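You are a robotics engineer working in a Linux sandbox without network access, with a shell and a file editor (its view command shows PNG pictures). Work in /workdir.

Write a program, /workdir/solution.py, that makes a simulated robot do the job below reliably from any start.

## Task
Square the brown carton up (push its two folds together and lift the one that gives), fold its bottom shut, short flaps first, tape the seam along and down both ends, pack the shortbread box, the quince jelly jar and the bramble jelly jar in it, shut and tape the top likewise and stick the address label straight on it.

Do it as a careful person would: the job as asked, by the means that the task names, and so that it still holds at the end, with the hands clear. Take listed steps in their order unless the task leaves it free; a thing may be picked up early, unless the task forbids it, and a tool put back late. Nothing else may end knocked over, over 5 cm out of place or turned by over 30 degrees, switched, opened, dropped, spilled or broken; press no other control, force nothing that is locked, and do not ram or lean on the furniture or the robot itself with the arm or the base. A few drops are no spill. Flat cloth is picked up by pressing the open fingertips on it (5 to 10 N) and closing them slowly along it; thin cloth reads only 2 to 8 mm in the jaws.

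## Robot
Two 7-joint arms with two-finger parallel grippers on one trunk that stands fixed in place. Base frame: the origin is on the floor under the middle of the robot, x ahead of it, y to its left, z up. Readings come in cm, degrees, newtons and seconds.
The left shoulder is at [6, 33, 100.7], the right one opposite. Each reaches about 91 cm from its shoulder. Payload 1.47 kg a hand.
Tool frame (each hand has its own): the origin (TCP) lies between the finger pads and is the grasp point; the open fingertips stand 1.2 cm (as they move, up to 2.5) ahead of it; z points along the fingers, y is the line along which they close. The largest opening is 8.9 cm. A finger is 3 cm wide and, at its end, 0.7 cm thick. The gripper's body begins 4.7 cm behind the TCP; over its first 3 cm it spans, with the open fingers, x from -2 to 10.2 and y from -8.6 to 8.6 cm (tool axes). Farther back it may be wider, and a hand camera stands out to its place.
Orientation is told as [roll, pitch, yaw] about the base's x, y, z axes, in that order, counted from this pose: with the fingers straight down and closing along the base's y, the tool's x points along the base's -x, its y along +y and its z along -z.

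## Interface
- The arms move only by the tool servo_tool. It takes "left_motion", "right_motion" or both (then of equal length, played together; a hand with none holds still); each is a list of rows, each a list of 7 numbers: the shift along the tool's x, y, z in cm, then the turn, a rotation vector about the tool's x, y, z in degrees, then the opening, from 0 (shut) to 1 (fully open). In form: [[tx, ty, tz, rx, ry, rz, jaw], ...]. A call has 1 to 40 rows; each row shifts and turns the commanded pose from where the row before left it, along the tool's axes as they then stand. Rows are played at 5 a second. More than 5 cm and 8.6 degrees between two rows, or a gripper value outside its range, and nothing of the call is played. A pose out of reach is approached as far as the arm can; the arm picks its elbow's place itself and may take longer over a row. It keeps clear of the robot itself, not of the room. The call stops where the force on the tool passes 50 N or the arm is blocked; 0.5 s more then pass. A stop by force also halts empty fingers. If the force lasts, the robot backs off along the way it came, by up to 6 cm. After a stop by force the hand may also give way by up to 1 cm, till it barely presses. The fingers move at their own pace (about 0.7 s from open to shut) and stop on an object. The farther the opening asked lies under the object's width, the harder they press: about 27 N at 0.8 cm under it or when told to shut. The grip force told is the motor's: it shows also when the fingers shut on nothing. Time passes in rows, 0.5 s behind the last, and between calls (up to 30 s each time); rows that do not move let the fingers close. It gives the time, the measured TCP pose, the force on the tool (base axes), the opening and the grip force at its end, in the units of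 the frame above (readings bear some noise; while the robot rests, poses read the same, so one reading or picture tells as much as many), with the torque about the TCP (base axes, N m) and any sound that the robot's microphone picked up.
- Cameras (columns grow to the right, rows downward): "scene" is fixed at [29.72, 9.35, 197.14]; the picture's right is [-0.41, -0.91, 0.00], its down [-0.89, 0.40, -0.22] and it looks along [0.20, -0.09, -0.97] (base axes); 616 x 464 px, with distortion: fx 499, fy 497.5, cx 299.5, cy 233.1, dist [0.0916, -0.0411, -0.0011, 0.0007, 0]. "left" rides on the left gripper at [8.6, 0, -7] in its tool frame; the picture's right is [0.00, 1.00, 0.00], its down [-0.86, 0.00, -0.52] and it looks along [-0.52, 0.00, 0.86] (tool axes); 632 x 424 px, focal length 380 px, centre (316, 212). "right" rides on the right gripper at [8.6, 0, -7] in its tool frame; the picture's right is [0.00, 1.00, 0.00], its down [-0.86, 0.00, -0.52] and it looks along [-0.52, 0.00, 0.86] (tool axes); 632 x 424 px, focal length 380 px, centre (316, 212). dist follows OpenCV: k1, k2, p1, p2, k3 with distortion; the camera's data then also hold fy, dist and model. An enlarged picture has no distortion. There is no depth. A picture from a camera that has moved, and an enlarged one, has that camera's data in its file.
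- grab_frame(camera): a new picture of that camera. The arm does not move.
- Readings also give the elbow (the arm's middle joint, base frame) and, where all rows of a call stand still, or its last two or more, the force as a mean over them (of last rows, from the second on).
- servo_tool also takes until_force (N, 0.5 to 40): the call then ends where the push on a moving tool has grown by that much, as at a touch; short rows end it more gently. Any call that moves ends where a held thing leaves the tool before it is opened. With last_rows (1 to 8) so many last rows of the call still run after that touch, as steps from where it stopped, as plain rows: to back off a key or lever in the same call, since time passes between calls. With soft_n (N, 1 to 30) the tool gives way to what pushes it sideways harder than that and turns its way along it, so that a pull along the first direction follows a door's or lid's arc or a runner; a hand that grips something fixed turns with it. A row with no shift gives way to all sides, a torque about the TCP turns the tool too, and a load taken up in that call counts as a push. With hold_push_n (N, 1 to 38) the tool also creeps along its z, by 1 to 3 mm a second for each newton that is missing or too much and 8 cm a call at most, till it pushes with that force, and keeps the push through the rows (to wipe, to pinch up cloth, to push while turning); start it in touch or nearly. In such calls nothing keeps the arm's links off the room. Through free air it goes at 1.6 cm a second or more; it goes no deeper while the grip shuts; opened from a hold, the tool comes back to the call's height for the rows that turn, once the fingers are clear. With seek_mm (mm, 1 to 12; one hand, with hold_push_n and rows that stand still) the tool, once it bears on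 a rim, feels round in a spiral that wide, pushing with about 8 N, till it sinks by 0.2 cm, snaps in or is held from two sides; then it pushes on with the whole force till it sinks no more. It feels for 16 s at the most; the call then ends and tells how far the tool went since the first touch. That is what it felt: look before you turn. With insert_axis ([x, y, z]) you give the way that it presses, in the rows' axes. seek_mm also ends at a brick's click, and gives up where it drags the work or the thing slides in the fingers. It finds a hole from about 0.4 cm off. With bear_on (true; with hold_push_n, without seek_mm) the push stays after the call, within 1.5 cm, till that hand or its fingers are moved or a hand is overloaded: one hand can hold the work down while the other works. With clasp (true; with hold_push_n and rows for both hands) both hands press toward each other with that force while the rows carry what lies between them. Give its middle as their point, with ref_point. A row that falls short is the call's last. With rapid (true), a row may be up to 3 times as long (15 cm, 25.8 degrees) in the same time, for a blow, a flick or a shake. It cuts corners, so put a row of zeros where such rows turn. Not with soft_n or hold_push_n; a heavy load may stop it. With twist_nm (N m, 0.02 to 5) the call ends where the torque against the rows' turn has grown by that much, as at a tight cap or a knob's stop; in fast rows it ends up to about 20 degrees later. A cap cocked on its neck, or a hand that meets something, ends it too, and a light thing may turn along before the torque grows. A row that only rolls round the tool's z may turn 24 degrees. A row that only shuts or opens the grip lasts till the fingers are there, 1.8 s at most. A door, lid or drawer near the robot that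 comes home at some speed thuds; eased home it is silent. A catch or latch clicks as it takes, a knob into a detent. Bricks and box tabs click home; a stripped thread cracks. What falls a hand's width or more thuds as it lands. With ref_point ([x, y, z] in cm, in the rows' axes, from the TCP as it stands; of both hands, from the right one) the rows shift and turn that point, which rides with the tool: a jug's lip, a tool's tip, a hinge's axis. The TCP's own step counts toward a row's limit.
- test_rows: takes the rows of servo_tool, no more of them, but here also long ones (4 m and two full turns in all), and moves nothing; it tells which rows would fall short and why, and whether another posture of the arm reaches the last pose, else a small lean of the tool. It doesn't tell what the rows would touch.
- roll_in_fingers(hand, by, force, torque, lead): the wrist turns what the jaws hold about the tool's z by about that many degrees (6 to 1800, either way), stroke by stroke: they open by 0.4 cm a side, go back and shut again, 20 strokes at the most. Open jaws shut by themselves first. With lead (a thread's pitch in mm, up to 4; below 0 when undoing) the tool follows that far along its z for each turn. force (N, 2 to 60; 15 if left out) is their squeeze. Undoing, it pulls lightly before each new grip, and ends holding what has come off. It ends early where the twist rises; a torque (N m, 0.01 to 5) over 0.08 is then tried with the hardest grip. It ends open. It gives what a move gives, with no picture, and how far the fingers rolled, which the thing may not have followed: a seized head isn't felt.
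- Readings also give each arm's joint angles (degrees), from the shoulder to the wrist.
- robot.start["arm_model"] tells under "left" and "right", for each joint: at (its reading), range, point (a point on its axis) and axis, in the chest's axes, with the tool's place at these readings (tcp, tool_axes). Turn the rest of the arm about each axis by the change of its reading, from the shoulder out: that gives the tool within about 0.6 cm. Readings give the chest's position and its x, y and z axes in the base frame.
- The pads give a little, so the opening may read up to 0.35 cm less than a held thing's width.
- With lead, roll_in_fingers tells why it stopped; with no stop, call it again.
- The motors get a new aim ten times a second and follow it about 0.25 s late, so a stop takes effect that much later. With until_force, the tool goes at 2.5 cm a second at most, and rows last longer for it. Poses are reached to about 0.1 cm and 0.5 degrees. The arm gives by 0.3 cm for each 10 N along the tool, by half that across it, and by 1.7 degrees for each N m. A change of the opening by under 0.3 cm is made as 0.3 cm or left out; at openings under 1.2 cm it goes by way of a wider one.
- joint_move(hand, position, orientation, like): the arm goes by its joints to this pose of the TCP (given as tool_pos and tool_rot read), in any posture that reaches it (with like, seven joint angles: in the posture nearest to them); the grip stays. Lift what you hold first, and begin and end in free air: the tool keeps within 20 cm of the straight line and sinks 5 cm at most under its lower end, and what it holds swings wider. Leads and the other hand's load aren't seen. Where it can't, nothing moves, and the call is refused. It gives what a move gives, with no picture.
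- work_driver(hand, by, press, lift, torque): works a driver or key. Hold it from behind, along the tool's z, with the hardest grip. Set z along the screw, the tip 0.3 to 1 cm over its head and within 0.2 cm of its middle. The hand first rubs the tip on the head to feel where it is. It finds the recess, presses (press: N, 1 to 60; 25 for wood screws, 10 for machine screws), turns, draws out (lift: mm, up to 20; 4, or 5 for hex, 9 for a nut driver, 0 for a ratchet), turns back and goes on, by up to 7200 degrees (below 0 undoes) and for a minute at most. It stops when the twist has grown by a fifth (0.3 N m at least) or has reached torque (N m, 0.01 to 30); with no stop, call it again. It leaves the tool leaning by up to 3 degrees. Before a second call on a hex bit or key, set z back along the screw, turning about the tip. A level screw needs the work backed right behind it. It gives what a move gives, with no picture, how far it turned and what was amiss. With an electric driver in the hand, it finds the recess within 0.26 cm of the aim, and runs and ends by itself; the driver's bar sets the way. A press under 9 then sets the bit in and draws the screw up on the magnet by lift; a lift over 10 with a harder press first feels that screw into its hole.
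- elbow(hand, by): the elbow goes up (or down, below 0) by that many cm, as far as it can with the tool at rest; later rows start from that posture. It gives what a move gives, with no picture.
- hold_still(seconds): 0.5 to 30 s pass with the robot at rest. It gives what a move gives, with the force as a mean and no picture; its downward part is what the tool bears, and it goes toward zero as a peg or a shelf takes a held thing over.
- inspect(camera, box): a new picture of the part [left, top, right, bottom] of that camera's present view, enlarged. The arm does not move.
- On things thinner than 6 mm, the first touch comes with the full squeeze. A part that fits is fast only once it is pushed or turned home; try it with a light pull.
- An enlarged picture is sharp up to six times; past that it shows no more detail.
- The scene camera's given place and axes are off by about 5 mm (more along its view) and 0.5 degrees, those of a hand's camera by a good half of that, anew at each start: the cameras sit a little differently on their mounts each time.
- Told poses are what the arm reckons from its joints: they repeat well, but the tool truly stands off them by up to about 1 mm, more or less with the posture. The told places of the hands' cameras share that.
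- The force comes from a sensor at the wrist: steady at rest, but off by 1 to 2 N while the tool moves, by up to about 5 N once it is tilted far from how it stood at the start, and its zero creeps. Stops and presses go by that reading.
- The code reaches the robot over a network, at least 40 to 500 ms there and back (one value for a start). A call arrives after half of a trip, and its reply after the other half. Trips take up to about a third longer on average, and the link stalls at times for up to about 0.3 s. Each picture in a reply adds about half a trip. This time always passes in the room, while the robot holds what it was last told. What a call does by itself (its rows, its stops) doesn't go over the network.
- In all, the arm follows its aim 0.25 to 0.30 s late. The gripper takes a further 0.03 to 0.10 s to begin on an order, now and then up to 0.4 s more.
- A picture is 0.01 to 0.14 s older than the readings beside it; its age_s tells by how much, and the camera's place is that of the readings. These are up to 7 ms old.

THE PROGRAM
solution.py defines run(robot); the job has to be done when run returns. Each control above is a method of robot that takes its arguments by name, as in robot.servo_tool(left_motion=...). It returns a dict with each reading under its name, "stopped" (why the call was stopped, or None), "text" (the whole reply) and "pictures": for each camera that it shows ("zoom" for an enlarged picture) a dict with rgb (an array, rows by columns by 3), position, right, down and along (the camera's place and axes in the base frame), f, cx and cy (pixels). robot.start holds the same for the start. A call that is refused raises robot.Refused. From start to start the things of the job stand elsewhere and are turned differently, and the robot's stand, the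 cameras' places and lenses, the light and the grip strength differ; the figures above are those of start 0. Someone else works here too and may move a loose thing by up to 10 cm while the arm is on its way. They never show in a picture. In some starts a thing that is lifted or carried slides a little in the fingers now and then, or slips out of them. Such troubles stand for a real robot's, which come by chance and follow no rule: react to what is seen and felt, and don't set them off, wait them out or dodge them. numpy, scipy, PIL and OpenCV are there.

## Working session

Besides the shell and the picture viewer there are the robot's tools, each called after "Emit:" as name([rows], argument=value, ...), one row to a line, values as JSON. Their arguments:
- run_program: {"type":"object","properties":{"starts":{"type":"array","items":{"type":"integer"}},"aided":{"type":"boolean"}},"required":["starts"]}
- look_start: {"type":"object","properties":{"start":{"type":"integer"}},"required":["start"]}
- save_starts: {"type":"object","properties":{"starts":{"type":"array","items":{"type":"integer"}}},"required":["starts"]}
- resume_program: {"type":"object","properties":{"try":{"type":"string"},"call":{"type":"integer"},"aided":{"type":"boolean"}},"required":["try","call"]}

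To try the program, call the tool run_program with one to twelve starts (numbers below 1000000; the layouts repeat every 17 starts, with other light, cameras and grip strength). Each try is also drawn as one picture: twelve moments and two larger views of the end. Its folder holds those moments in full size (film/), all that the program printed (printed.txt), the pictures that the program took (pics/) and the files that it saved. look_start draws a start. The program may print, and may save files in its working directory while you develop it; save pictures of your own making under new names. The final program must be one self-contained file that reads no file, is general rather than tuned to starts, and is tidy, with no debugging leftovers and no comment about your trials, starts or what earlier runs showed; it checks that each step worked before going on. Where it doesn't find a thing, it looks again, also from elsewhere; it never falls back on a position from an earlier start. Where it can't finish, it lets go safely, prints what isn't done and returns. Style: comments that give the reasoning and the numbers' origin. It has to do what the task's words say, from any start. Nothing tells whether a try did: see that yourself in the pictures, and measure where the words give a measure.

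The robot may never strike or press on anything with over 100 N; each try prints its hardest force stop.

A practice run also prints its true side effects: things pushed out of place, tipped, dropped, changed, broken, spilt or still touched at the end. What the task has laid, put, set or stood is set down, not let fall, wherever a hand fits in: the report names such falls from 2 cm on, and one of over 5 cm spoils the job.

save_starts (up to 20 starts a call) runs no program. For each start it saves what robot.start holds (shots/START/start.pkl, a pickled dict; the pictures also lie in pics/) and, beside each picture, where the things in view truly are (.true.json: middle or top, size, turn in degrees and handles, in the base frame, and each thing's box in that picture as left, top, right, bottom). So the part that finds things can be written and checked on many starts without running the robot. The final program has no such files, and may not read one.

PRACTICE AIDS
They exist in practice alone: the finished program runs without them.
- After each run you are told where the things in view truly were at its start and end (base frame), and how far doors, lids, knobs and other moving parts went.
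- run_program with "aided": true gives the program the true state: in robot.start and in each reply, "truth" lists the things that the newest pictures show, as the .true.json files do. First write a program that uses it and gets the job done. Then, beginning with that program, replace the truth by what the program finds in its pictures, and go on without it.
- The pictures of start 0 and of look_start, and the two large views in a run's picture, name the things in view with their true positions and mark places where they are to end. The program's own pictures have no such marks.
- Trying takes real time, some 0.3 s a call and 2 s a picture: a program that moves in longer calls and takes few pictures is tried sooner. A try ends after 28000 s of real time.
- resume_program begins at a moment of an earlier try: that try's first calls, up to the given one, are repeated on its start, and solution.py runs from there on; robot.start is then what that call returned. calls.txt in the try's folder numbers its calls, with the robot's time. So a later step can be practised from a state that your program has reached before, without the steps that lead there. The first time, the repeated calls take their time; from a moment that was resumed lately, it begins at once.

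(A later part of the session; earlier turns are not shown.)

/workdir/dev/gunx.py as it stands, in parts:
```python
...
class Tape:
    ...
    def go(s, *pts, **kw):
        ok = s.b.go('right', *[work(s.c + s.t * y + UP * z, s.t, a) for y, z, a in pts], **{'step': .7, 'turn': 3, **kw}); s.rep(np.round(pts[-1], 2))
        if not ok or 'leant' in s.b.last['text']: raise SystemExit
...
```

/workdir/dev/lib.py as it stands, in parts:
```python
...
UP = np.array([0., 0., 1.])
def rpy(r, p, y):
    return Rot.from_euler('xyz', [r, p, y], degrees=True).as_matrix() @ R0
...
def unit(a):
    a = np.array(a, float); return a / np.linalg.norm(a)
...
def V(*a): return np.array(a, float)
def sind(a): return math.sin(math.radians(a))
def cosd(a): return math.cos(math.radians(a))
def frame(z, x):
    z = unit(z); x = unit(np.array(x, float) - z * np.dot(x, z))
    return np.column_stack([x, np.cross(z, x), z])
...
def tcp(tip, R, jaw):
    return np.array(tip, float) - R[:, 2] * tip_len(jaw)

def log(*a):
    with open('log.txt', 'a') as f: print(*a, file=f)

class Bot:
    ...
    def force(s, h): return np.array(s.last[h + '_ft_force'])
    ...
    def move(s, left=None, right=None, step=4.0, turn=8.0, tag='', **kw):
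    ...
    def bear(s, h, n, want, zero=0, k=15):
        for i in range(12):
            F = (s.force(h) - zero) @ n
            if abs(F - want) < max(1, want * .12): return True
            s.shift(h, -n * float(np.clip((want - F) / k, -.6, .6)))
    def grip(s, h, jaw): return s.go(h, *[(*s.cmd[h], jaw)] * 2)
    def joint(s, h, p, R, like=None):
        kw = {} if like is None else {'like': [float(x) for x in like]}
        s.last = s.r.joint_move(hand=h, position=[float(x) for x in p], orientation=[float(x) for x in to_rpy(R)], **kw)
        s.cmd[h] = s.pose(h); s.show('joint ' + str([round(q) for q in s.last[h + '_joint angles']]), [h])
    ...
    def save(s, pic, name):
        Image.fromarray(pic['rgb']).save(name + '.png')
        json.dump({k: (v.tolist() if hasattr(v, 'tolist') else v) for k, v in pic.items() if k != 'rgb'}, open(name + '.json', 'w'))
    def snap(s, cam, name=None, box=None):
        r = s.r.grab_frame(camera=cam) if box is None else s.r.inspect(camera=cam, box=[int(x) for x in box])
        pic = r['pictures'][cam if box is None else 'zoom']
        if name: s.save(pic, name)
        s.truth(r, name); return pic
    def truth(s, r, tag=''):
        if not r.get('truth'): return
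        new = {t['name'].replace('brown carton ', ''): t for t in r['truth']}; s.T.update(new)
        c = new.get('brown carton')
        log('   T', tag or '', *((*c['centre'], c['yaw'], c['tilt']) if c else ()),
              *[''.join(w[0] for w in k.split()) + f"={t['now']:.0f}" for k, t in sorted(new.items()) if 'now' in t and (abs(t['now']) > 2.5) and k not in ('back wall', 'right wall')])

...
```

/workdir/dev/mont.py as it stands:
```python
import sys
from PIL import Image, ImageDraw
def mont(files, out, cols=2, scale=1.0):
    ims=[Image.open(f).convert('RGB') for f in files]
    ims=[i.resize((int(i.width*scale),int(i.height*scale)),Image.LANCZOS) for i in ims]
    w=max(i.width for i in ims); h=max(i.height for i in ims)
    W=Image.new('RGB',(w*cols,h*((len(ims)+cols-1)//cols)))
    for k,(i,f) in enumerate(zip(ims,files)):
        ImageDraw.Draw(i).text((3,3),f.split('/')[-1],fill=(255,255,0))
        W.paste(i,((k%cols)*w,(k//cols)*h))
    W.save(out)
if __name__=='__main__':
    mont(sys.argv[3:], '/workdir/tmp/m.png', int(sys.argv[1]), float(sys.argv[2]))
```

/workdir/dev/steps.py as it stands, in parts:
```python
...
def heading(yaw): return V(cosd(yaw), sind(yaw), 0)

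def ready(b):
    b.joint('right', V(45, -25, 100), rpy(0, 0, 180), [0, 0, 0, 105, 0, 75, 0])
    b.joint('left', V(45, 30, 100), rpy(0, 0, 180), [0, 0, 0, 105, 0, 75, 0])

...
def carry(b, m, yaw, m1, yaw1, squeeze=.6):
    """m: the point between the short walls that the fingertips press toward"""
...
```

View /workdir/tmp/m.png

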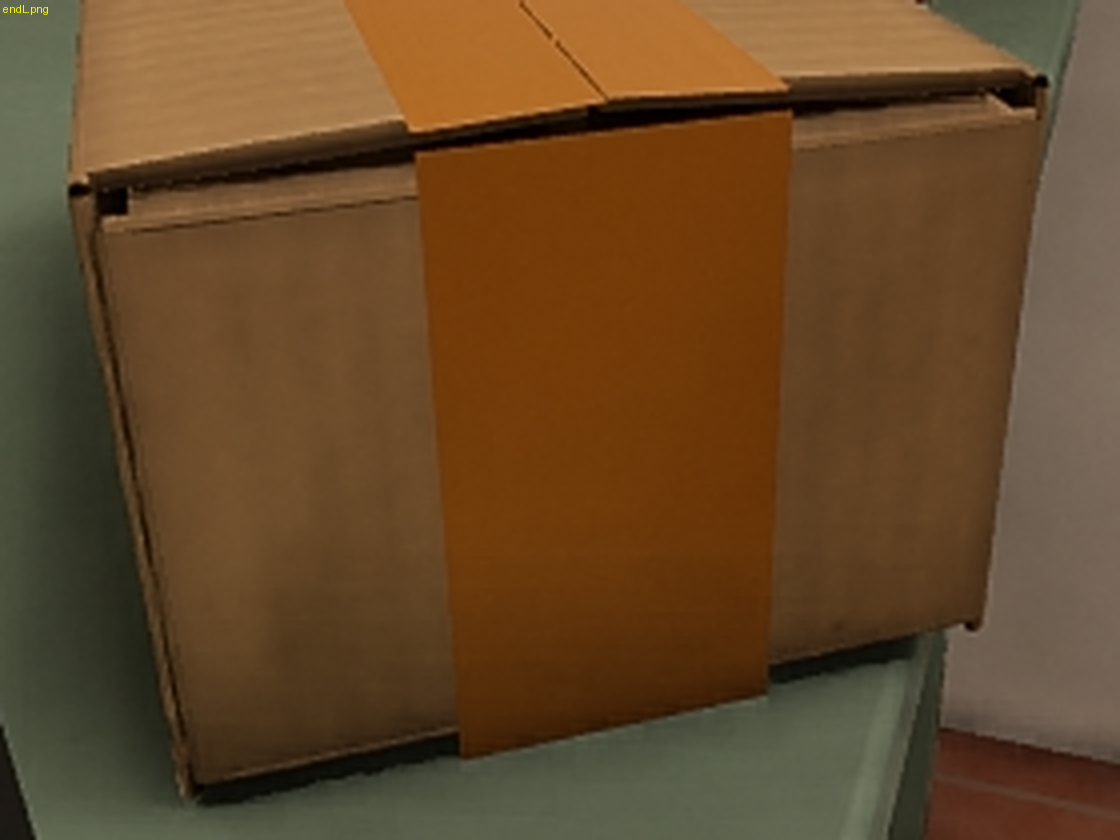

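```bash
cd /workdir
cat > dev/e37.py <<'E'
def L(b, tag):
    r = b.r.grab_frame(camera='right'); b.save(r['pictures']['right'], tag)
    log(tag, [(t['centre'], t['yaw'], t['tilt'], t['foot_top_z']) for t in r['truth'] if t['name'] == 'address label'], b.last['right_ft_force'], b.last['right_grip_width'], re.findall('heard.*', b.last['text']))
def run(robot):
    b = Bot(robot); b.joints = True
    u = heading(15); c = V(62.9, -43.2, 81.5)
    def hand(tip, u, tilt, jaw):
        R = frame(u * cosd(tilt) - UP * sind(tilt), np.cross(u, UP)); return tcp(tip, R, jaw), R, jaw
    tip = c - u * 3.2; T = 25
    p, R, j = hand(tip - u * 6 + UP * 3, u, T, .25)
    b.joint('right', p + UP * 12, R, [-20, 30, 0, 110, 0, -20, 90])
    b.go('right', (p, R, j)); L(b, 'l0')
    b.go('right', hand(tip - u * 2.5 + UP * .4, u, T, .25), hand(tip, u, T, .25), step=1); L(b, 'l1')
    b.holding = True
    b.grip('right', 0); L(b, 'l2')
    b.go('right', hand(tip + UP * 2, u, T, 0), step=.5); L(b, 'l3')
    b.go('right', hand(tip + UP * 6, u, T, 0), step=.5); L(b, 'l4')
    b.go('right', hand(tip + UP * 14, u, T, 0), step=1); L(b, 'l5')
    b.snap('scene', 'l6', (380, 100, 530, 220))
E
cd dev; ./mk steps.py gunx.py e37.py
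```

```text
(no output)
```

Emit:
resume_program(try="055_start17", call=348, aided=true)

```text
start 17: the program ran to its end; ended at 699 s after 14 calls; force stops 0; side effects: parcel label is still touched; picture: runs/056_start17/film.png
truly, at the start (base frame, cm): brown carton middle [69.4, 10.8, 74.2], turned -93.0 degrees; shortbread box middle [64.6, 41.2, 76.2], turned -163.0 degrees; brown carton inside top [65.5, 11.0, 80.3], turned -93.0 degrees; quince jelly jar middle [55.6, 31.9, 77.0], turned -65.0 degrees; bramble jelly jar middle [71.6, 27.9, 77.0], turned -4.0 degrees; address label middle [62.9, -43.2, 81.5], turned -75.0 degrees; brown carton right bottom flap middle [61.4, -5.4, 74.4], turned to -0.0 degrees (shut 90.0, open 0.0); brown carton back bottom flap middle [61.3, -0.9, 75.0], turned to 0.0 degrees (shut 90.0, open 0.0); brown carton left bottom flap middle [62.4, 15.6, 74.8], turned to 0.0 degrees (shut 90.0, open 0.0); brown carton front bottom flap middle [61.8, 11.1, 74.2], turned to 0.0 degrees (shut 90.0, open 0.0); brown carton back wall middle [68.9, -1.2, 75.0], turned to 178.0 degrees (shut 90.0, open 0.0); brown carton left wall middle [69.6, 15.3, 74.8], turned to 2.0 degrees (shut 90.0, open 0.0); red tape gun middle [71.9, -23.8, 76.9], turned 5.0 degrees; brown carton back top flap middle [76.5, -1.5, 75.0], turned to 0.0 degrees (shut 90.0, open 0.0); brown carton left top flap middle [76.9, 15.0, 74.8], turned to 0.0 degrees (shut 90.0, open 0.0)
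truly, at the end (base frame, cm): brown carton middle [67.3, 5.7, 78.7], turned -55.0 degrees; address label middle [62.2, -43.4, 93.6], turned -75.0 degrees; label stand middle [65.5, -42.5, 77.7], turned -75.0 degrees; brown carton left top flap middle [57.9, 8.3, 82.9], turned to 89.4 degrees (shut 90.0, open 0.0); brown carton left wall middle [56.1, 10.8, 78.7], turned to 89.6 degrees (shut 90.0, open 0.0); red tape gun middle [71.6, -23.8, 76.9], turned 5.0 degrees; brown carton front top flap middle [64.8, 3.9, 83.5], turned to 86.9 degrees (shut 90.0, open 0.0); brown carton back top flap middle [59.7, 0.3, 83.5], turned to 86.7 degrees (shut 90.0, open 0.0); brown carton back wall middle [57.2, -1.5, 78.7], turned to 90.4 degrees (shut 90.0, open 0.0); brown carton right wall middle [68.4, -6.7, 78.7], turned to 89.6 degrees (shut 90.0, open 0.0); brown carton right top flap middle [66.6, -4.1, 82.9], turned to 89.4 degrees (shut 90.0, open 0.0)
truly, parts that move: brown carton right bottom flap turns from 90 (shut) to 0 (open) degrees: -0 at the start, -0 to -0 on the way, -0 at the end; brown carton back bottom flap turns from 90 (shut) to 0 (open) degrees: 0 at the start, 0 to 90 on the way, 90 at the end; brown carton left bottom flap turns from 90 (shut) to 0 (open) degrees: 0 at the start, 0 to 0 on the way, 0 at the end; brown carton front bottom flap turns from 90 (shut) to 0 (open) degrees: 0 at the start, 0 to 0 on the way, 0 at the end; brown carton back wall turns from 90 (shut) to 0 (open) degrees: 178 at the start, 90.3 to 178 on the way, 90.4 at the end; brown carton left wall turns from 90 (shut) to 0 (open) degrees: 2 at the start, 2 to 89.7 on the way, 89.6 at the end; brown carton back top flap turns from 90 (shut) to 0 (open) degrees: 0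 at the start, 0 to 86.7 on the way, 86.7 at the end; brown carton left top flap turns from 90 (shut) to 0 (open) degrees: 0 at the start, 0 to 89.4 on the way, 89.4 at the end
```

```bash
cd /workdir; dev/pr | cut -c1-170; d=$(ls -d runs/* | tail -1); python3 dev/mont.py 3 .7 $d/l[1-6].png
```

```text
[685] joint [4, 14, -51, 143, -73, -64, 123] R 51.8,-46.2,97.6 F 0,1,0 w8.9 r -65,0,105 j 4,14,-51,143,-73,-64,123
[686]  R 51.8,-46.1,85.5 F 0,1,1 w2.1 r -65,-0,105 j -4,41,-39,142,-55,-82,108
l0 [([62.9, -43.2, 81.5], -75.0, 0, [81.4, 81.6])] [0.1, 0.9, 0.6] 2.15 []
[689]  R 57.6,-44.5,82.5 F 0,1,0 w2.1 r -65,-0,105 j -3,47,-33,133,-48,-78,111
l1 [([62.9, -43.2, 81.5], -75.0, 0, [81.4, 81.6])] [0.1, 0.8, 0.5] 2.15 []
[691]  R 57.7,-44.4,83.1 F -0,2,9 w0.0 r -66,-0,105 j -3,47,-32,133,-47,-79,111
l2 [([63.0, -43.1, 82.2], -75.0, 0, [81.5, 82.9])] [-0.5, 2.3, 8.8] 0.04 []
[693]  R 57.5,-44.5,84.5 F 0,1,-0 w0.0 r -65,-0,105 j -3,43,-34,134,-50,-76,112
l3 [([62.7, -43.2, 82.9], -75.0, 16, [81.5, 84.3])] [0.3, 0.6, -0.1] 0.04 []
[696]  R 57.6,-44.5,88.5 F 0,1,0 w0.0 r -65,-0,105 j -1,36,-37,136,-54,-72,116
l4 [([62.2, -43.3, 85.6], -75.0, 34, [83.0, 88.3])] [0.0, 0.8, 0.1] 0.04 []
[698]  R 57.6,-44.5,96.5 F 0,1,0 w0.0 r -65,-0,105 j 1,20,-41,135,-66,-61,126
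l5 [([62.2, -43.4, 93.6], -75.0, 35, [90.9, 96.3])] [0.2, 0.6, 0.0] 0.04 []
   T l6 67.3 5.7 78.7 -55.0 90 btf=87 ftf=87 ltf=89 lw=90 rtf=89
```

View /workdir/tmp/m.png

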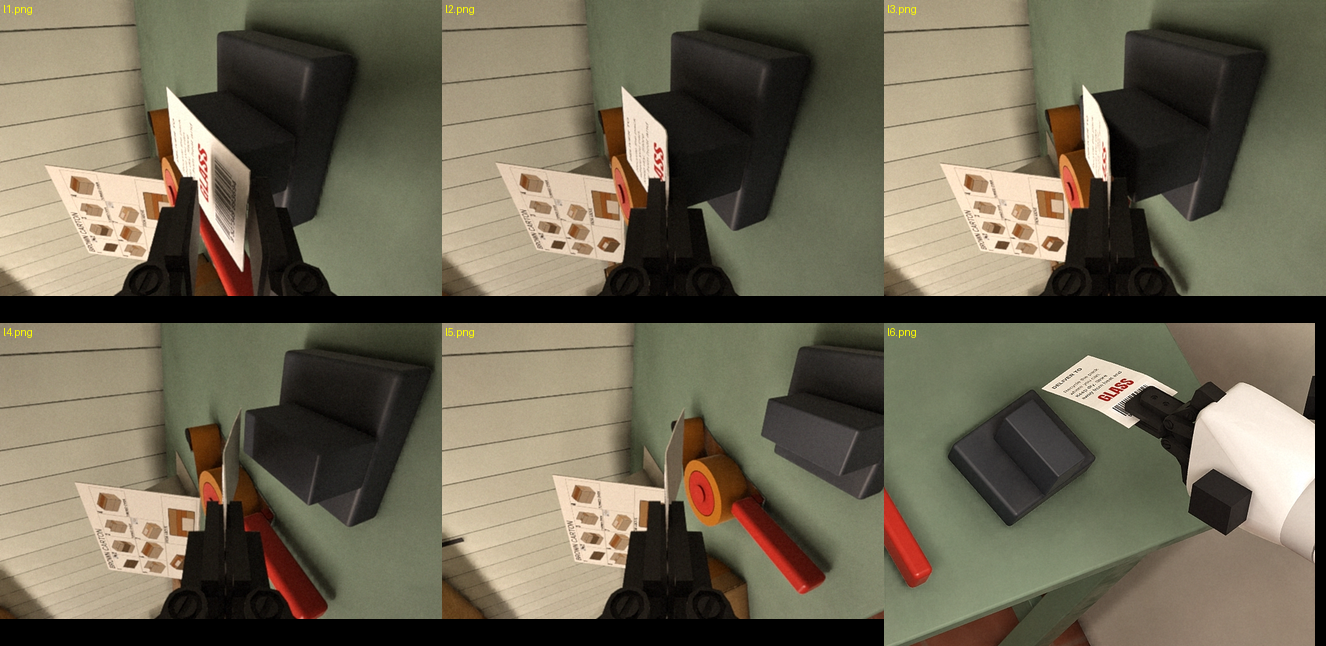

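```bash
cd /workdir
cat > dev/e38.py <<'E'
def L(b, tag, box=(230, 160, 380, 280)):
    r = b.r.inspect(camera='scene', box=list(box)); b.save(r['pictures']['zoom'], tag); b.snap('right', tag + 'r')
    t = b.T['address label']
    log(tag, t['centre'], t['yaw'], t['tilt'], t['foot_top_z'], b.last['right_ft_force'], b.last['left_ft_force'], re.findall('heard.*', b.last['text']))
def hand(tip, u, tilt, jaw):
    R = frame(u * cosd(tilt) - UP * sind(tilt), np.cross(u, UP)); return tcp(tip, R, jaw), R, jaw
def run(robot):
    b = Bot(robot); b.joints = True; b.verbose = False
    carry(b, V(62.25, 2.15, 80), -55, V(61, 2, 80), -90); ready(b)
    u = heading(15); c = V(62.9, -43.2, 81.5)
    tip = c - u * 3.2 + UP * .2; T = 20
    p, R, j = hand(tip - u * 6 + UP * 3, u, T, .25)
    b.joint('right', p + UP * 12, R, [-20, 30, 0, 110, 0, -20, 90])
    b.go('right', (p, R, j))
    b.go('right', hand(tip - u * 2.5 + UP * .4, u, T, .25), hand(tip, u, T, .25), step=1)
    b.holding = True; b.verbose = True
    b.grip('right', 0)
    b.go('right', hand(tip + UP * 6, u, T, 0), hand(tip + UP * 18, u, T, 0), step=1.5)
    b.snap('scene'); f, k = V(*b.T['front top flap']['centre']), V(*b.T['back top flap']['centre'])
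    u = np.cross(UP, unit(f - k)); c = V(*k[:2], 83.9); log(c, u)
    tip = c - u * 3.2
    b.go('right', hand(V(56, -22, 100), heading(50), 25, 0), hand(tip + UP * 10, u, 25, 0), turn=6); L(b, 'm0')
    b.go('right', hand(tip + UP * 5.3 + u * 1.3, u, 25, 0), step=1); L(b, 'm1')
    b.go('right', hand(tip + UP * 4.3 + u * 1.2, u, 25, 0), step=.5); L(b, 'm2')
    b.go('right', hand(tip + UP * 3 + u * .7, u, 25, 0), step=.5); L(b, 'm3')
    b.go('right', hand(tip + UP * 1.5 + u * .2, u, 35, 0), step=.5); L(b, 'm4')
E
cd dev; ./mk steps.py gunx.py e38.py
```

```text
(no output)
```

Emit:
resume_program(try="055_start17", call=348, aided=true)

```text
start 17: the program ran to its end; ended at 726 s after 31 calls; force stops 0; side effects: parcel label is still touched; picture: runs/057_start17/film.png
truly, at the start (base frame, cm): brown carton middle [69.4, 10.8, 74.2], turned -93.0 degrees; shortbread box middle [64.6, 41.2, 76.2], turned -163.0 degrees; brown carton inside top [65.5, 11.0, 80.3], turned -93.0 degrees; quince jelly jar middle [55.6, 31.9, 77.0], turned -65.0 degrees; bramble jelly jar middle [71.6, 27.9, 77.0], turned -4.0 degrees; address label middle [62.9, -43.2, 81.5], turned -75.0 degrees; brown carton right bottom flap middle [61.4, -5.4, 74.4], turned to -0.0 degrees (shut 90.0, open 0.0); brown carton back bottom flap middle [61.3, -0.9, 75.0], turned to 0.0 degrees (shut 90.0, open 0.0); brown carton left bottom flap middle [62.4, 15.6, 74.8], turned to 0.0 degrees (shut 90.0, open 0.0); brown carton front bottom flap middle [61.8, 11.1, 74.2], turned to 0.0 degrees (shut 90.0, open 0.0); brown carton back wall middle [68.9, -1.2, 75.0], turned to 178.0 degrees (shut 90.0, open 0.0); brown carton left wall middle [69.6, 15.3,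 74.8], turned to 2.0 degrees (shut 90.0, open 0.0); red tape gun middle [71.9, -23.8, 76.9], turned 5.0 degrees; brown carton back top flap middle [76.5, -1.5, 75.0], turned to 0.0 degrees (shut 90.0, open 0.0); brown carton left top flap middle [76.9, 15.0, 74.8], turned to 0.0 degrees (shut 90.0, open 0.0)
truly, at the end (base frame, cm): brown carton middle [67.3, 1.9, 78.7], turned -90.0 degrees; address label middle [58.0, 2.0, 85.1], turned 0.0 degrees; brown carton right top flap middle [61.1, -5.7, 82.9], turned to 89.4 degrees (shut 90.0, open 0.0); brown carton back top flap middle [58.0, 1.9, 83.5], turned to 86.6 degrees (shut 90.0, open 0.0); brown carton front top flap middle [64.2, 1.9, 83.5], turned to 86.9 degrees (shut 90.0, open 0.0); brown carton back wall middle [54.9, 1.9, 78.7], turned to 90.4 degrees (shut 90.0, open 0.0); brown carton right wall middle [61.1, -8.8, 78.7], turned to 89.6 degrees (shut 90.0, open 0.0); brown carton left top flap middle [61.1, 9.5, 82.9], turned to 89.4 degrees (shut 90.0, open 0.0); brown carton left wall middle [61.1, 12.6, 78.7], turned to 89.6 degrees (shut 90.0, open 0.0); red tape gun middle [71.6, -23.8, 76.9], turned 5.0 degrees; label stand middle [65.5, -42.5, 77.7], turned -75.0 degrees; leaflet middle [98.7, 16.6, 87.3], turned -87.0 degrees
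truly, parts that move: brown carton right bottom flap turns from 90 (shut) to 0 (open) degrees: -0 at the start, -0 to -0 on the way, -0 at the end; brown carton back bottom flap turns from 90 (shut) to 0 (open) degrees: 0 at the start, 0 to 0 on the way, 0 at the end; brown carton left bottom flap turns from 90 (shut) to 0 (open) degrees: 0 at the start, 0 to 0 on the way, 0 at the end; brown carton front bottom flap turns from 90 (shut) to 0 (open) degrees: 0 at the start, 0 to 0 on the way, 0 at the end; brown carton back wall turns from 90 (shut) to 0 (open) degrees: 178 at the start, 90.4 to 178 on the way, 90.4 at the end; brown carton left wall turns from 90 (shut) to 0 (open) degrees: 2 at the start, 2 to 89.6 on the way, 89.6 at the end; brown carton back top flap turns from 90 (shut) to 0 (open) degrees: 0 at the start, 0 to 86.7 on the way, 86.6 at the end; brown carton left top flap turns from 90 (shut) to 0 (open) degrees: 0 at the start, 0 to 89.4 on the way, 89.4 at the end
```

```bash
cd /workdir; dev/pr | grep -v '  T ' | cut -c1-150; d=$(ls -d runs/* | tail -1); tail -1 $d/calls.txt; python3 dev/mont.py 4 .52 $d/m[1-4].png $d/m[1-4]r.png
```

```text
[698] joint [6, -15, 5, 127, 1, 68, 10] R 45.0,-25.0,100.0 F -0,0,0 w3.5 r 0,0,180 j 6,-15,5,127,1,68,10
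[700] joint [3, -16, 1, 128, 0, 68, 4] L 45.0,30.0,100.0 F 0,-0,0 w3.5 r 0,0,180 j 3,-16,1,128,0,68,4
[704] joint [-5, 17, -43, 145, -68, -70, 117] R 51.7,-46.2,97.6 F 0,1,0 w3.5 r -70,0,105 j -5,17,-43,145,-68,-70,117
[709]  R 57.7,-44.6,82.8 F -1,1,4 w0.0 r -70,0,105 j -14,48,-21,133,-46,-80,102
[712]  R 57.7,-44.6,100.5 F 0,1,0 w0.0 r -70,0,105 j -12,14,-28,136,-67,-59,124
[58.   1.9 83.9] [0. 1. 0.]
[716]  R 58.0,-3.5,94.8 F -0,1,-0 w0.0 r -65,-0,-180 j 11,52,-10,73,-102,-76,148
m0 [58.0, 1.2, 92.0] 0.0 34 [89.4, 94.7] [-0.3, 0.9, -0.2] [0.4, -0.4, 0.2] []
[719]  R 58.1,-2.2,90.3 F -0,1,0 w0.0 r -65,-0,180 j 12,57,-8,74,-100,-74,144
m1 [58.1, 2.5, 87.4] 0.0 35 [84.7, 90.1] [-0.5, 0.6, 0.1] [0.2, -0.6, 0.1] []
[721]  R 58.0,-2.3,89.2 F -0,1,0 w0.0 r -65,-0,180 j 11,58,-8,74,-100,-73,142
m2 [58.0, 2.5, 86.4] 0.0 34 [83.8, 89.1] [-0.4, 0.8, 0.3] [0.4, -0.6, 0.1] []
[723]  R 58.0,-2.8,87.9 F 0,1,0 w0.0 r -65,-0,180 j 11,59,-8,74,-100,-73,141
m3 [58.0, 2.3, 85.7] 0.0 24 [83.8, 87.7] [0.0, 0.6, 0.5] [0.3, -0.6, 0.2] []
[726]  R 58.1,-3.1,86.8 F -0,1,0 w0.0 r -55,0,-180 j 15,57,-13,72,-106,-70,148
m4 [58.0, 2.0, 85.1] 0.0 13 [83.7, 86.5] [-0.5, 0.8, 0.0] [0.4, -0.5, 0.5] []
379 726.1 s grab_frame
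```

View /workdir/tmp/m.png

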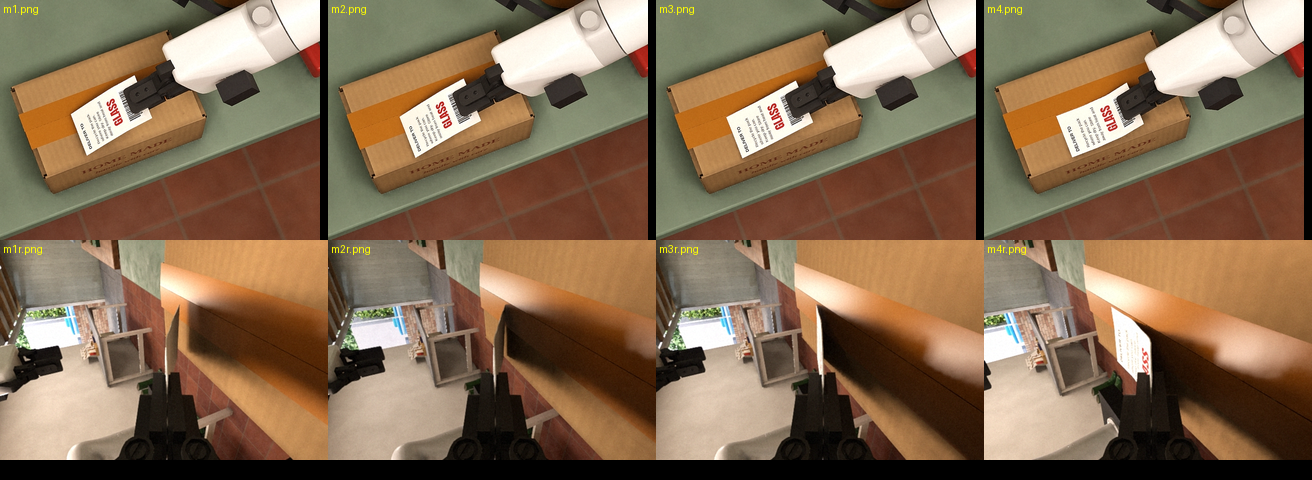

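```bash
cd /workdir; cat > dev/e39.py <<'E'
def L(b, tag, box=(230, 160, 380, 280)):
    r = b.r.inspect(camera='scene', box=list(box)); b.save(r['pictures']['zoom'], tag); b.snap('right', tag + 'r')
    t = b.T['address label']
    log(tag, t['centre'], t['yaw'], t['tilt'], t['foot_top_z'], b.last['right_ft_force'], b.last['left_ft_force'], re.findall('heard.*', b.last['text']))
def hand(tip, u, tilt, jaw):
    R = frame(u * cosd(tilt) - UP * sind(tilt), np.cross(u, UP)); return tcp(tip, R, jaw), R, jaw
def run(robot):
    b = Bot(robot); b.joints = True; b.verbose = False; b.jaw['right'] = 0
    u = Y; c = V(58, 1.9, 83.75); tip = c - u * 3.2 + UP * .15
    def rub(a, s, z, tilt=25):
        R = frame(-UP * cosd(tilt) - u * sind(tilt), X); return tcp(c + u * a + X * s + UP * z, R, 0), R, 0
    b.go('left', rub(8, 0, 10), rub(4, 0, 2)); zero = b.force('left')
    b.go('left', rub(4, 0, 0), step=.7); b.bear('left', UP, 8, zero); L(b, 'n0'); z = b.cmd['left'][0][2] - rub(4, 0, 0)[0][2]
    b.go('right', hand(tip + UP * 1.7 + u * .2, u, 35, .15), hand(tip + UP * 1.7 + u * .2, u, 35, .15)); L(b, 'n1')
    b.go('right', hand(tip + UP * 2.5 - u * 3, u, 35, .15), hand(tip + UP * 5 - u * 8, u, 35, .15), step=.7); L(b, 'n2')
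    b.go('left', rub(4, 0, 2), rub(10, 0, 8)); L(b, 'n3')
    b.go('left', rub(4, 0, 2)); b.go('left', rub(4, 0, z), step=.7); b.go('left', rub(-4.6, 0, z), step=.7); L(b, 'n4')
    b.go('left', rub(-4.6, 0, 2), rub(10, 0, 8)); L(b, 'n5')
E
cd dev; ./mk steps.py gunx.py e39.py
```

```text
(no output)
```

Emit:
resume_program(try="057_start17", call=379, aided=true)

```text
start 17: the program ran to its end; ended at 751 s after 22 calls; force stops 0; side effects: none; picture: runs/058_start17/film.png
truly, at the start (base frame, cm): brown carton middle [69.4, 10.8, 74.2], turned -93.0 degrees; shortbread box middle [64.6, 41.2, 76.2], turned -163.0 degrees; brown carton inside top [65.5, 11.0, 80.3], turned -93.0 degrees; quince jelly jar middle [55.6, 31.9, 77.0], turned -65.0 degrees; bramble jelly jar middle [71.6, 27.9, 77.0], turned -4.0 degrees; address label middle [62.9, -43.2, 81.5], turned -75.0 degrees; brown carton right bottom flap middle [61.4, -5.4, 74.4], turned to -0.0 degrees (shut 90.0, open 0.0); brown carton back bottom flap middle [61.3, -0.9, 75.0], turned to 0.0 degrees (shut 90.0, open 0.0); brown carton left bottom flap middle [62.4, 15.6, 74.8], turned to 0.0 degrees (shut 90.0, open 0.0); brown carton front bottom flap middle [61.8, 11.1, 74.2], turned to 0.0 degrees (shut 90.0, open 0.0); brown carton back wall middle [68.9, -1.2, 75.0], turned to 178.0 degrees (shut 90.0, open 0.0); brown carton left wall middle [69.6, 15.3, 74.8], turned to 2.0 degrees (shut 90.0, open 0.0); red tape gun middle [71.9, -23.8, 76.9], turned 5.0 degrees; brown carton back top flap middle [76.5, -1.5, 75.0], turned to 0.0 degrees (shut 90.0, open 0.0); brown carton left top flap middle [76.9, 15.0, 74.8], turned to 0.0 degrees (shut 90.0, open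 0.0)
truly, at the end (base frame, cm): brown carton middle [67.7, -5.6, 78.7], turned -87.0 degrees; address label middle [58.5, -6.3, 83.7], turned 3.0 degrees; brown carton right top flap middle [61.8, -13.5, 82.9], turned to 89.4 degrees (shut 90.0, open 0.0); brown carton back top flap middle [58.4, -6.0, 83.5], turned to 86.7 degrees (shut 90.0, open 0.0); brown carton front top flap middle [64.6, -5.7, 83.5], turned to 86.9 degrees (shut 90.0, open 0.0); brown carton back wall middle [55.3, -6.2, 78.7], turned to 90.4 degrees (shut 90.0, open 0.0); brown carton right wall middle [61.9, -16.6, 78.7], turned to 89.6 degrees (shut 90.0, open 0.0); brown carton left top flap middle [61.2, 1.7, 82.9], turned to 89.4 degrees (shut 90.0, open 0.0); brown carton left wall middle [61.0, 4.8, 78.7], turned to 89.6 degrees (shut 90.0, open 0.0); red tape gun middle [71.6, -23.8, 76.9], turned 5.0 degrees; label stand middle [65.5, -42.5, 77.7], turned -75.0 degrees; leaflet middle [98.7, 16.6, 87.3], turned -87.0 degrees
truly, parts that move: brown carton right bottom flap turns from 90 (shut) to 0 (open) degrees: -0 at the start, -0 to -0 on the way, -0 at the end; brown carton back bottom flap turns from 90 (shut) to 0 (open) degrees: 0 at the start, 0 to 0 on the way, 0 at the end; brown carton left bottom flap turns from 90 (shut) to 0 (open) degrees: 0 at the start, 0 to 0 on the way, 0 at the end; brown carton front bottom flap turns from 90 (shut) to 0 (open) degrees: 0 at the start, 0 to 0 on the way, 0 at the end; brown carton back wall turns from 90 (shut) to 0 (open) degrees: 178 at the start, 90.4 to 178 on the way, 90.4 at the end; brown carton left wall turns from 90 (shut) to 0 (open) degrees: 2 at the start, 2 to 89.6 on the way, 89.6 at the end; brown carton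 back top flap turns from 90 (shut) to 0 (open) degrees: 0 at the start, 0 to 86.7 on the way, 86.7 at the end; brown carton left top flap turns from 90 (shut) to 0 (open) degrees: 0 at the start, 0 to 89.4 on the way, 89.4 at the end
```

```bash
cd /workdir; dev/pr | grep -v '  T ' | cut -c1-150; d=$(ls -d runs/* | tail -1); tail -1 $d/calls.txt; python3 dev/mont.py 4 .52 $d/n[1235].png $d/n[1235]r.png
```

```text
n0 [58.1, 2.0, 85.0] 0.0 15 [83.5, 86.5] [0.7, 1.1, 0.2] [-4.1, 0.8, 7.9] []
n1 [58.0, 1.9, 84.9] 0.0 15 [83.6, 86.2] [-0.1, 0.8, 0.5] [-3.6, 0.5, 7.5] []
n2 [58.1, 1.7, 83.9] 0.0 6 [83.6, 84.3] [0.0, 0.5, 0.2] [-3.2, 0.3, 7.2] []
n3 [58.1, 1.6, 83.7] 0.0 3 [83.5, 83.9] [-0.1, 0.8, 0.7] [-0.1, -0.7, -0.4] []
n4 [58.5, -6.3, 83.7] 3.0 3 [83.5, 83.9] [-0.3, 0.8, 0.4] [0.2, 3.4, 7.0] []
n5 [58.5, -6.3, 83.7] 3.0 3 [83.5, 83.9] [0.0, 0.7, 0.3] [-0.2, -1.0, -0.3] []
401 750.4 s grab_frame
```

View /workdir/tmp/m.png

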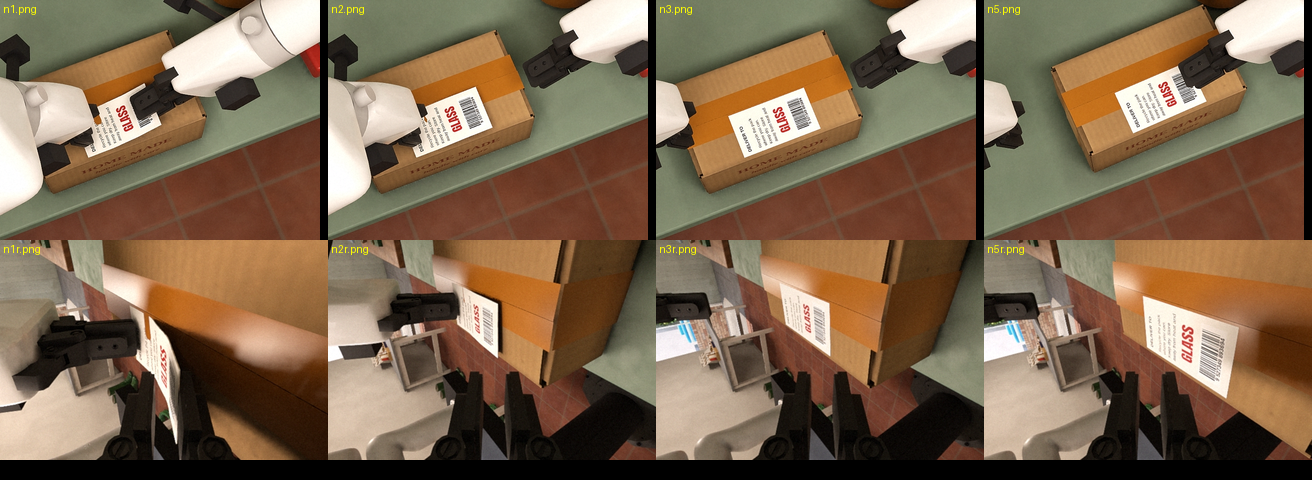

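```bash
cd /workdir
cat > dev/lay.py <<'E'
import json,glob,pickle,numpy as np
def layout(i):
    T={}
    for f in glob.glob(f'/workdir/shots/{i}/**/*.true.json',recursive=True):
        d=json.load(open(f)); d=d if isinstance(d,list) else d.get('things',d.get('truth'))
        for t in d: T[t['name']]=t
    return T
if __name__=='__main__':
  for i in range(17):
    T=layout(i); s=pickle.load(open(f'/workdir/shots/{i}/start.pkl','rb'))
    g=lambda n: '%3.0f,%3.0f/%4.0f'%(*T[n]['centre'][:2],T[n]['yaw']) if n in T else '     -      '
    h=lambda n: '%3.0f,%3.0f'%tuple(T[n]['centre'][:2]) if n in T else '   -   '
    ins=T.get('brown carton inside')
    print('%2d'%i,'gun',g('red tape gun'),'C',g('brown carton'),'S',g('shortbread box'),'Q',h('quince jelly jar'),'B',h('bramble jelly jar'),'L',g('address label'),'lf',h('leaflet'),np.round(s['left_tool_pos']).astype(int),np.round(s['right_tool_pos']).astype(int), round(s['pictures']['left']['f']), 'dist' in s['pictures']['left'], s['pictures']['left']['rgb'].shape[:2])
E
python3 dev/lay.py
```

```text
 0 gun  72,-24/   5 C  69, 11/ -93 S  65, 41/-163 Q  56, 32 B  72, 28 L  63,-43/ -75 lf    -    [ 30  65 103] [ 45  -9 105] 380 False (424, 632)
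 1 gun  72,-19/   5 C  62, 18/ -82 S  66, 47/   8 Q  61, 37 B  78, 29 L  62,-36/ -78 lf    -    [ 27  67 109] [ 46  -7 103] 380 False (424, 632)
 2 gun      -       C  60, 10/ -94 S  62, 32/ -88 Q  71, 39 B  72, 26 L  66,-41/ -65 lf    -    [ 37  28 109] [ 38 -10 106] 380 False (424, 632)
 3 gun  72,-24/   5 C  66,  7/-107 S  72, 39/  94 Q  65, 28 B  76, 28 L  66,-38/-100 lf    -    [ 31  65 109] [ 44 -15 105] 380 False (424, 632)
 4 gun  72,-24/   5 C  61, 10/ -94 S  66, 32/ 108 Q  80, 28 B  63, 46 L  71,-41/ -74 lf    -    [ 47  26 101] [ 45 -11 102] 380 False (424, 632)
 5 gun      -       C  65,-18/-130 S  69,  6/-119 Q  58,  2 B  58, 17 L  65,-69/ -94 lf    -    [46  6 99] [ 40 -31 107] 380 False (424, 632)
 6 gun      -       C      -       S  75, 32/-120 Q  60, 22 B  71, 20 L  70,-46/-116 lf    -    [ 34  62 106] [ 38 -10 107] 380 False (424, 632)
 7 gun  72,-14/   5 C  62, 20/ -75 S  75, 40/ -26 Q  63, 39 B  58, 56 L  67,-32/-125 lf    -    [ 41  32 106] [46  1 99] 380 False (424, 632)
 8 gun  72,-24/   5 C  62,  8/ -78 S  76, 34/ -95 Q  65, 44 B  60, 25 L  61,-40/ -83 lf    -    [ 37  28 109] [45 -9 98] 380 False (424, 632)
 9 gun  72,-24/   5 C  63,  9/ -84 S  76, 30/-141 Q  64, 24 B  61, 38 L  65,-40/-126 lf    -    [ 38  27 109] [ 44 -13 103] 380 False (424, 632)
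10 gun  72,-19/   5 C  70, 13/ -93 S  74, 40/  44 Q  72, 30 B  60, 47 L  73,-37/ -77 lf    -    [ 51  41 105] [ 45  -9 104] 380 False (424, 632)
11 gun  72,-24/   5 C  63, 10/ -78 S  76, 28/ -73 Q  62, 31 B  61, 40 L  59,-42/-114 lf    -    [ 51  28 101] [46 -8 99] 380 False (424, 632)
12 gun      -       C      -       S  80, 31/ -96 Q  65, 27 B  60, 41 L  77,-40/ -84 lf    -    [ 31  64 105] [ 38 -10 107] 380 False (424, 632)
13 gun  72,-19/   5 C  69, 16/-103 S  78, 36/ 115 Q  64, 36 B  57, 52 L  61,-36/ -59 lf    -    [ 47  43 100] [ 45  -9 101] 380 False (424, 632)
14 gun      -       C  63, -3/ -96 S  78, 17/  78 Q  59, 18 B  56, 30 L  73,-49/ -88 lf    -    [ 41  22 105] [ 43 -16 106] 380 False (424, 632)
15 gun  72,-14/   5 C  69, 20/-120 S  74, 41/ 155 Q  59, 42 B  64, 54 L  74,-30/-111 lf    -    [ 44  47 101] [50 -3 99] 380 False (424, 632)
16 gun  72,-44/   5 C  64,-15/-119 S  65, 15/ -12 Q  68,  5 B  70, 27 L  60,-61/ -87 lf    -    [ 49   9 106] [ 44 -24 103] 380 False (424, 632)
```

```bash
cd /workdir/dev; cat > lay2.py <<'E'
from lay import *
import cv2, math
GY={2:-24,5:-49,6:-29,12:-24,14:-34}
def rect(c,yaw,a0,a1,b0,b1):
    e=np.array([math.cos(math.radians(yaw)),math.sin(math.radians(yaw))]); f=np.array([-e[1],e[0]])
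    return np.array([c[:2]+e*a+f*b for a,b in((a0,b0),(a1,b0),(a1,b1),(a0,b1))])
W=np.full((6*135,3*440,3),255,np.uint8); s=2.8
for i in range(17):
    T=layout(i); o=np.array([(i%3)*440,(i//3)*135])
    px=lambda p:(np.c_[(75-np.atleast_2d(p)[:,1])*s,(94-np.atleast_2d(p)[:,0])*s]+o).astype(np.int32)
    gy=T['red tape gun']['centre'][1] if 'red tape gun' in T else GY[i]
    cv2.polylines(W,[px(rect(np.array([52,gy]),0,0,41,-35,90))],True,(0,160,0))
    for y in range(-60,70,20): cv2.putText(W,str(y),tuple(px(np.array([47.5,y+1]))[0]),0,.3,(0,0,0))
    if 'brown carton' in T: t=T['brown carton']; c=np.array(t['centre']); cv2.fillPoly(W,[px(rect(c,t['yaw'],-10.5,22.5,-10.65,10.65))],(200,160,110))
    else:
        t=T['brown carton inside']; c=np.array(t['top']); cv2.fillPoly(W,[px(rect(c,t['yaw'],-10.5,22.5,-6.65,14.65))],(200,190,110))
    t=T['shortbread box']; cv2.fillPoly(W,[px(rect(np.array(t['centre']),t['yaw'],-5.5,5.5,-2.5,2.5))],(0,120,0))
    for n,col in(('quince jelly jar',(220,0,0)),('bramble jelly jar',(0,0,220))): cv2.circle(W,tuple(px(np.array(T[n]['centre']))[0]),int(2.6*s),col,-1)
    t=T['address label']; cv2.fillPoly(W,[px(rect(np.array(t['centre']),t['yaw'],-5.5,5.5,-2.3,7.7))],(60,60,60)); cv2.fillPoly(W,[px(rect(np.array(t['centre']),t['yaw'],-2.8,2.8,-5,5))],(200,200,200))
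    h=np.array([62.7,gy-2.5]); cv2.fillPoly(W,[px(rect(h,5,-5.9,24,-1.1,1.1))],(220,0,0)); cv2.circle(W,tuple(px(rect(h,5,12.8,0,2.8,0)[0])[0]),int(5.35*s),(255,140,0),-1)
    cv2.putText(W,str(i),tuple(o+[2,14]),0,.5,(0,0,0))
cv2.imwrite('../tmp/m.png',W[...,::-1])
E
python3 lay2.py
```

```text
(no output)
```

View /workdir/tmp/m.png

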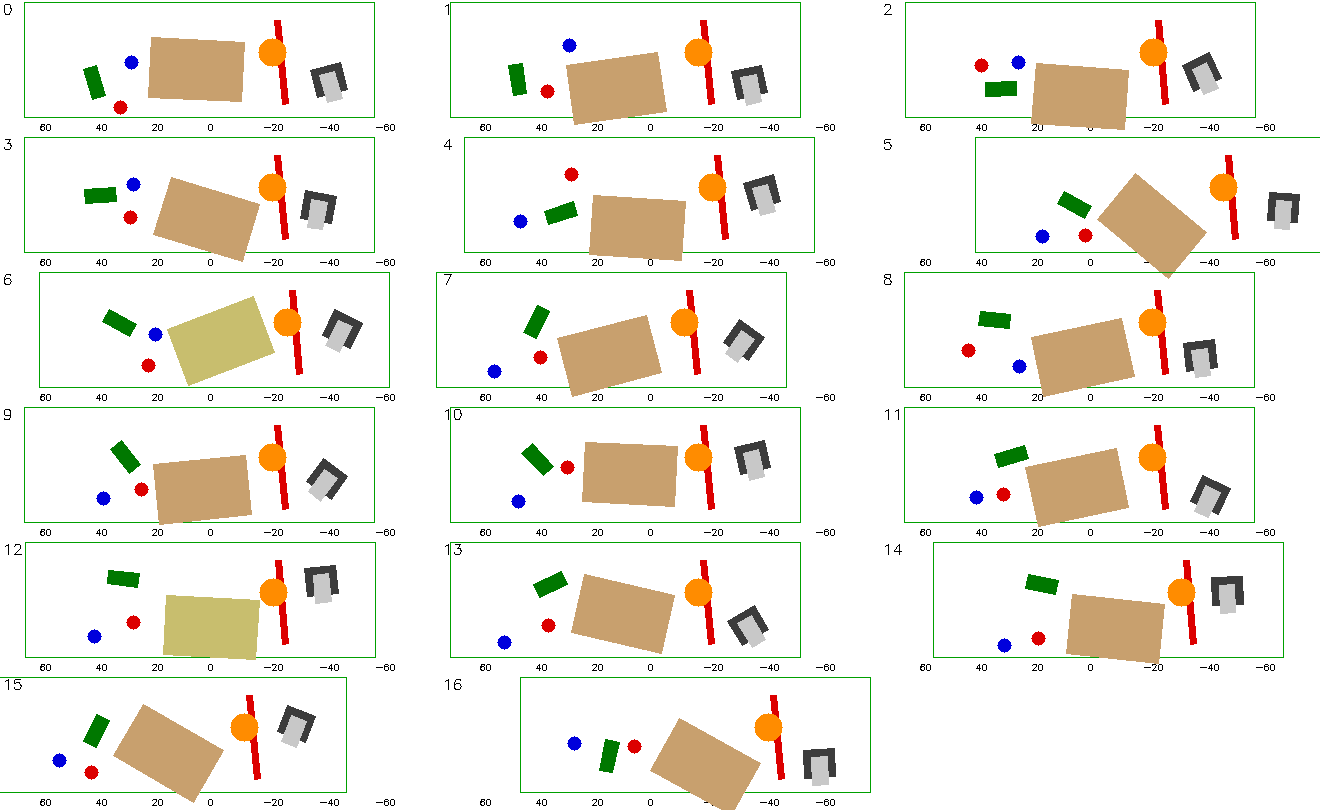

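```bash
cd /workdir; python3 - <<'E'
import sys; sys.path.insert(0,'dev')
from lay import *
T=layout(0); T.update(layout(1))
for k,t in T.items(): print(k,{a:b for a,b in t.items() if a in('size','foot_top_z','handles')})
E
cat > dev/e40.py <<'E'
def view(x, y, z, pitch=45, yaw=0):
    R = rpy(0, pitch, 180 + yaw); return V(x, y, z) - R @ V(8.6, 0, -7), R, 1
def run(robot):
    b = Bot(robot); b.joints = True; ready(b); truth = {}
    def shots(tag):
        for h in ('left', 'right'):
            r = robot.grab_frame(camera=h); b.save(r['pictures'][h], f'{tag}_{h}'); truth[f'{tag}_{h}'] = r['truth']; b.truth(r)
    b.move(left=[view(48, 28, 124)], right=[view(48, -30, 124)]); shots('survey')
    c = b.T['brown carton']; c = V(*c['centre']) + heading(c['yaw']) * 6; y = c[1]
    b.move(left=[view(50, y + 13, 117)], right=[view(50, y - 13, 117)]); shots('pair')
    b.move(left=[view(54, y + 22, 112, 40, -70)], right=[view(54, y - 22, 112, 40, 70)]); shots('turned')
    g = V(*b.T['shortbread box']['centre']); l = V(*b.T['address label']['centre'])
    b.move(left=[view(g[0] - 12, g[1], 104)], right=[view(l[0] - 10, l[1], 106)]); shots('near')
    g = V(*b.T['quince jelly jar']['centre']); l = V(*b.T['red tape gun']['centre'])
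    b.move(left=[view(g[0] - 12, g[1], 104)], right=[view(l[0] - 14, l[1], 110)]); shots('close')
    json.dump(truth, open('truth.json', 'w'))
E
cd dev; ./mk steps.py e40.py
```

```text
brown carton {'size': [21.0, 9.1, 0.4], 'foot_top_z': [74.0, 74.3]}
shortbread box {'size': [11.0, 5.0, 4.5], 'foot_top_z': [74.0, 78.5]}
brown carton inside {'size': [19.8, 10.8]}
quince jelly jar {'size': [5.2, 5.2, 6.0], 'foot_top_z': [74.0, 80.0]}
bramble jelly jar {'size': [5.2, 5.2, 6.0], 'foot_top_z': [74.0, 80.0]}
address label {'size': [5.6, 10.0, 0.0], 'foot_top_z': [81.4, 81.6]}
brown carton back bottom flap {'handles': [[53.9, 1.4, 75.0]]}
brown carton back wall {}
brown carton front bottom flap {'handles': [[51.3, 20.0, 74.2]]}
brown carton left bottom flap {'handles': [[51.8, 19.2, 74.8]]}
red tape gun {'size': [30.7, 12.5, 5.8], 'foot_top_z': [74.0, 79.8], 'handles': [[62.7, -21.3, 76.9]]}
brown carton back top flap {'handles': [[73.0, 7.5, 75.0]]}
label stand {'size': [11.0, 10.0, 7.5], 'foot_top_z': [74.0, 81.5]}
brown carton left wall {}
```

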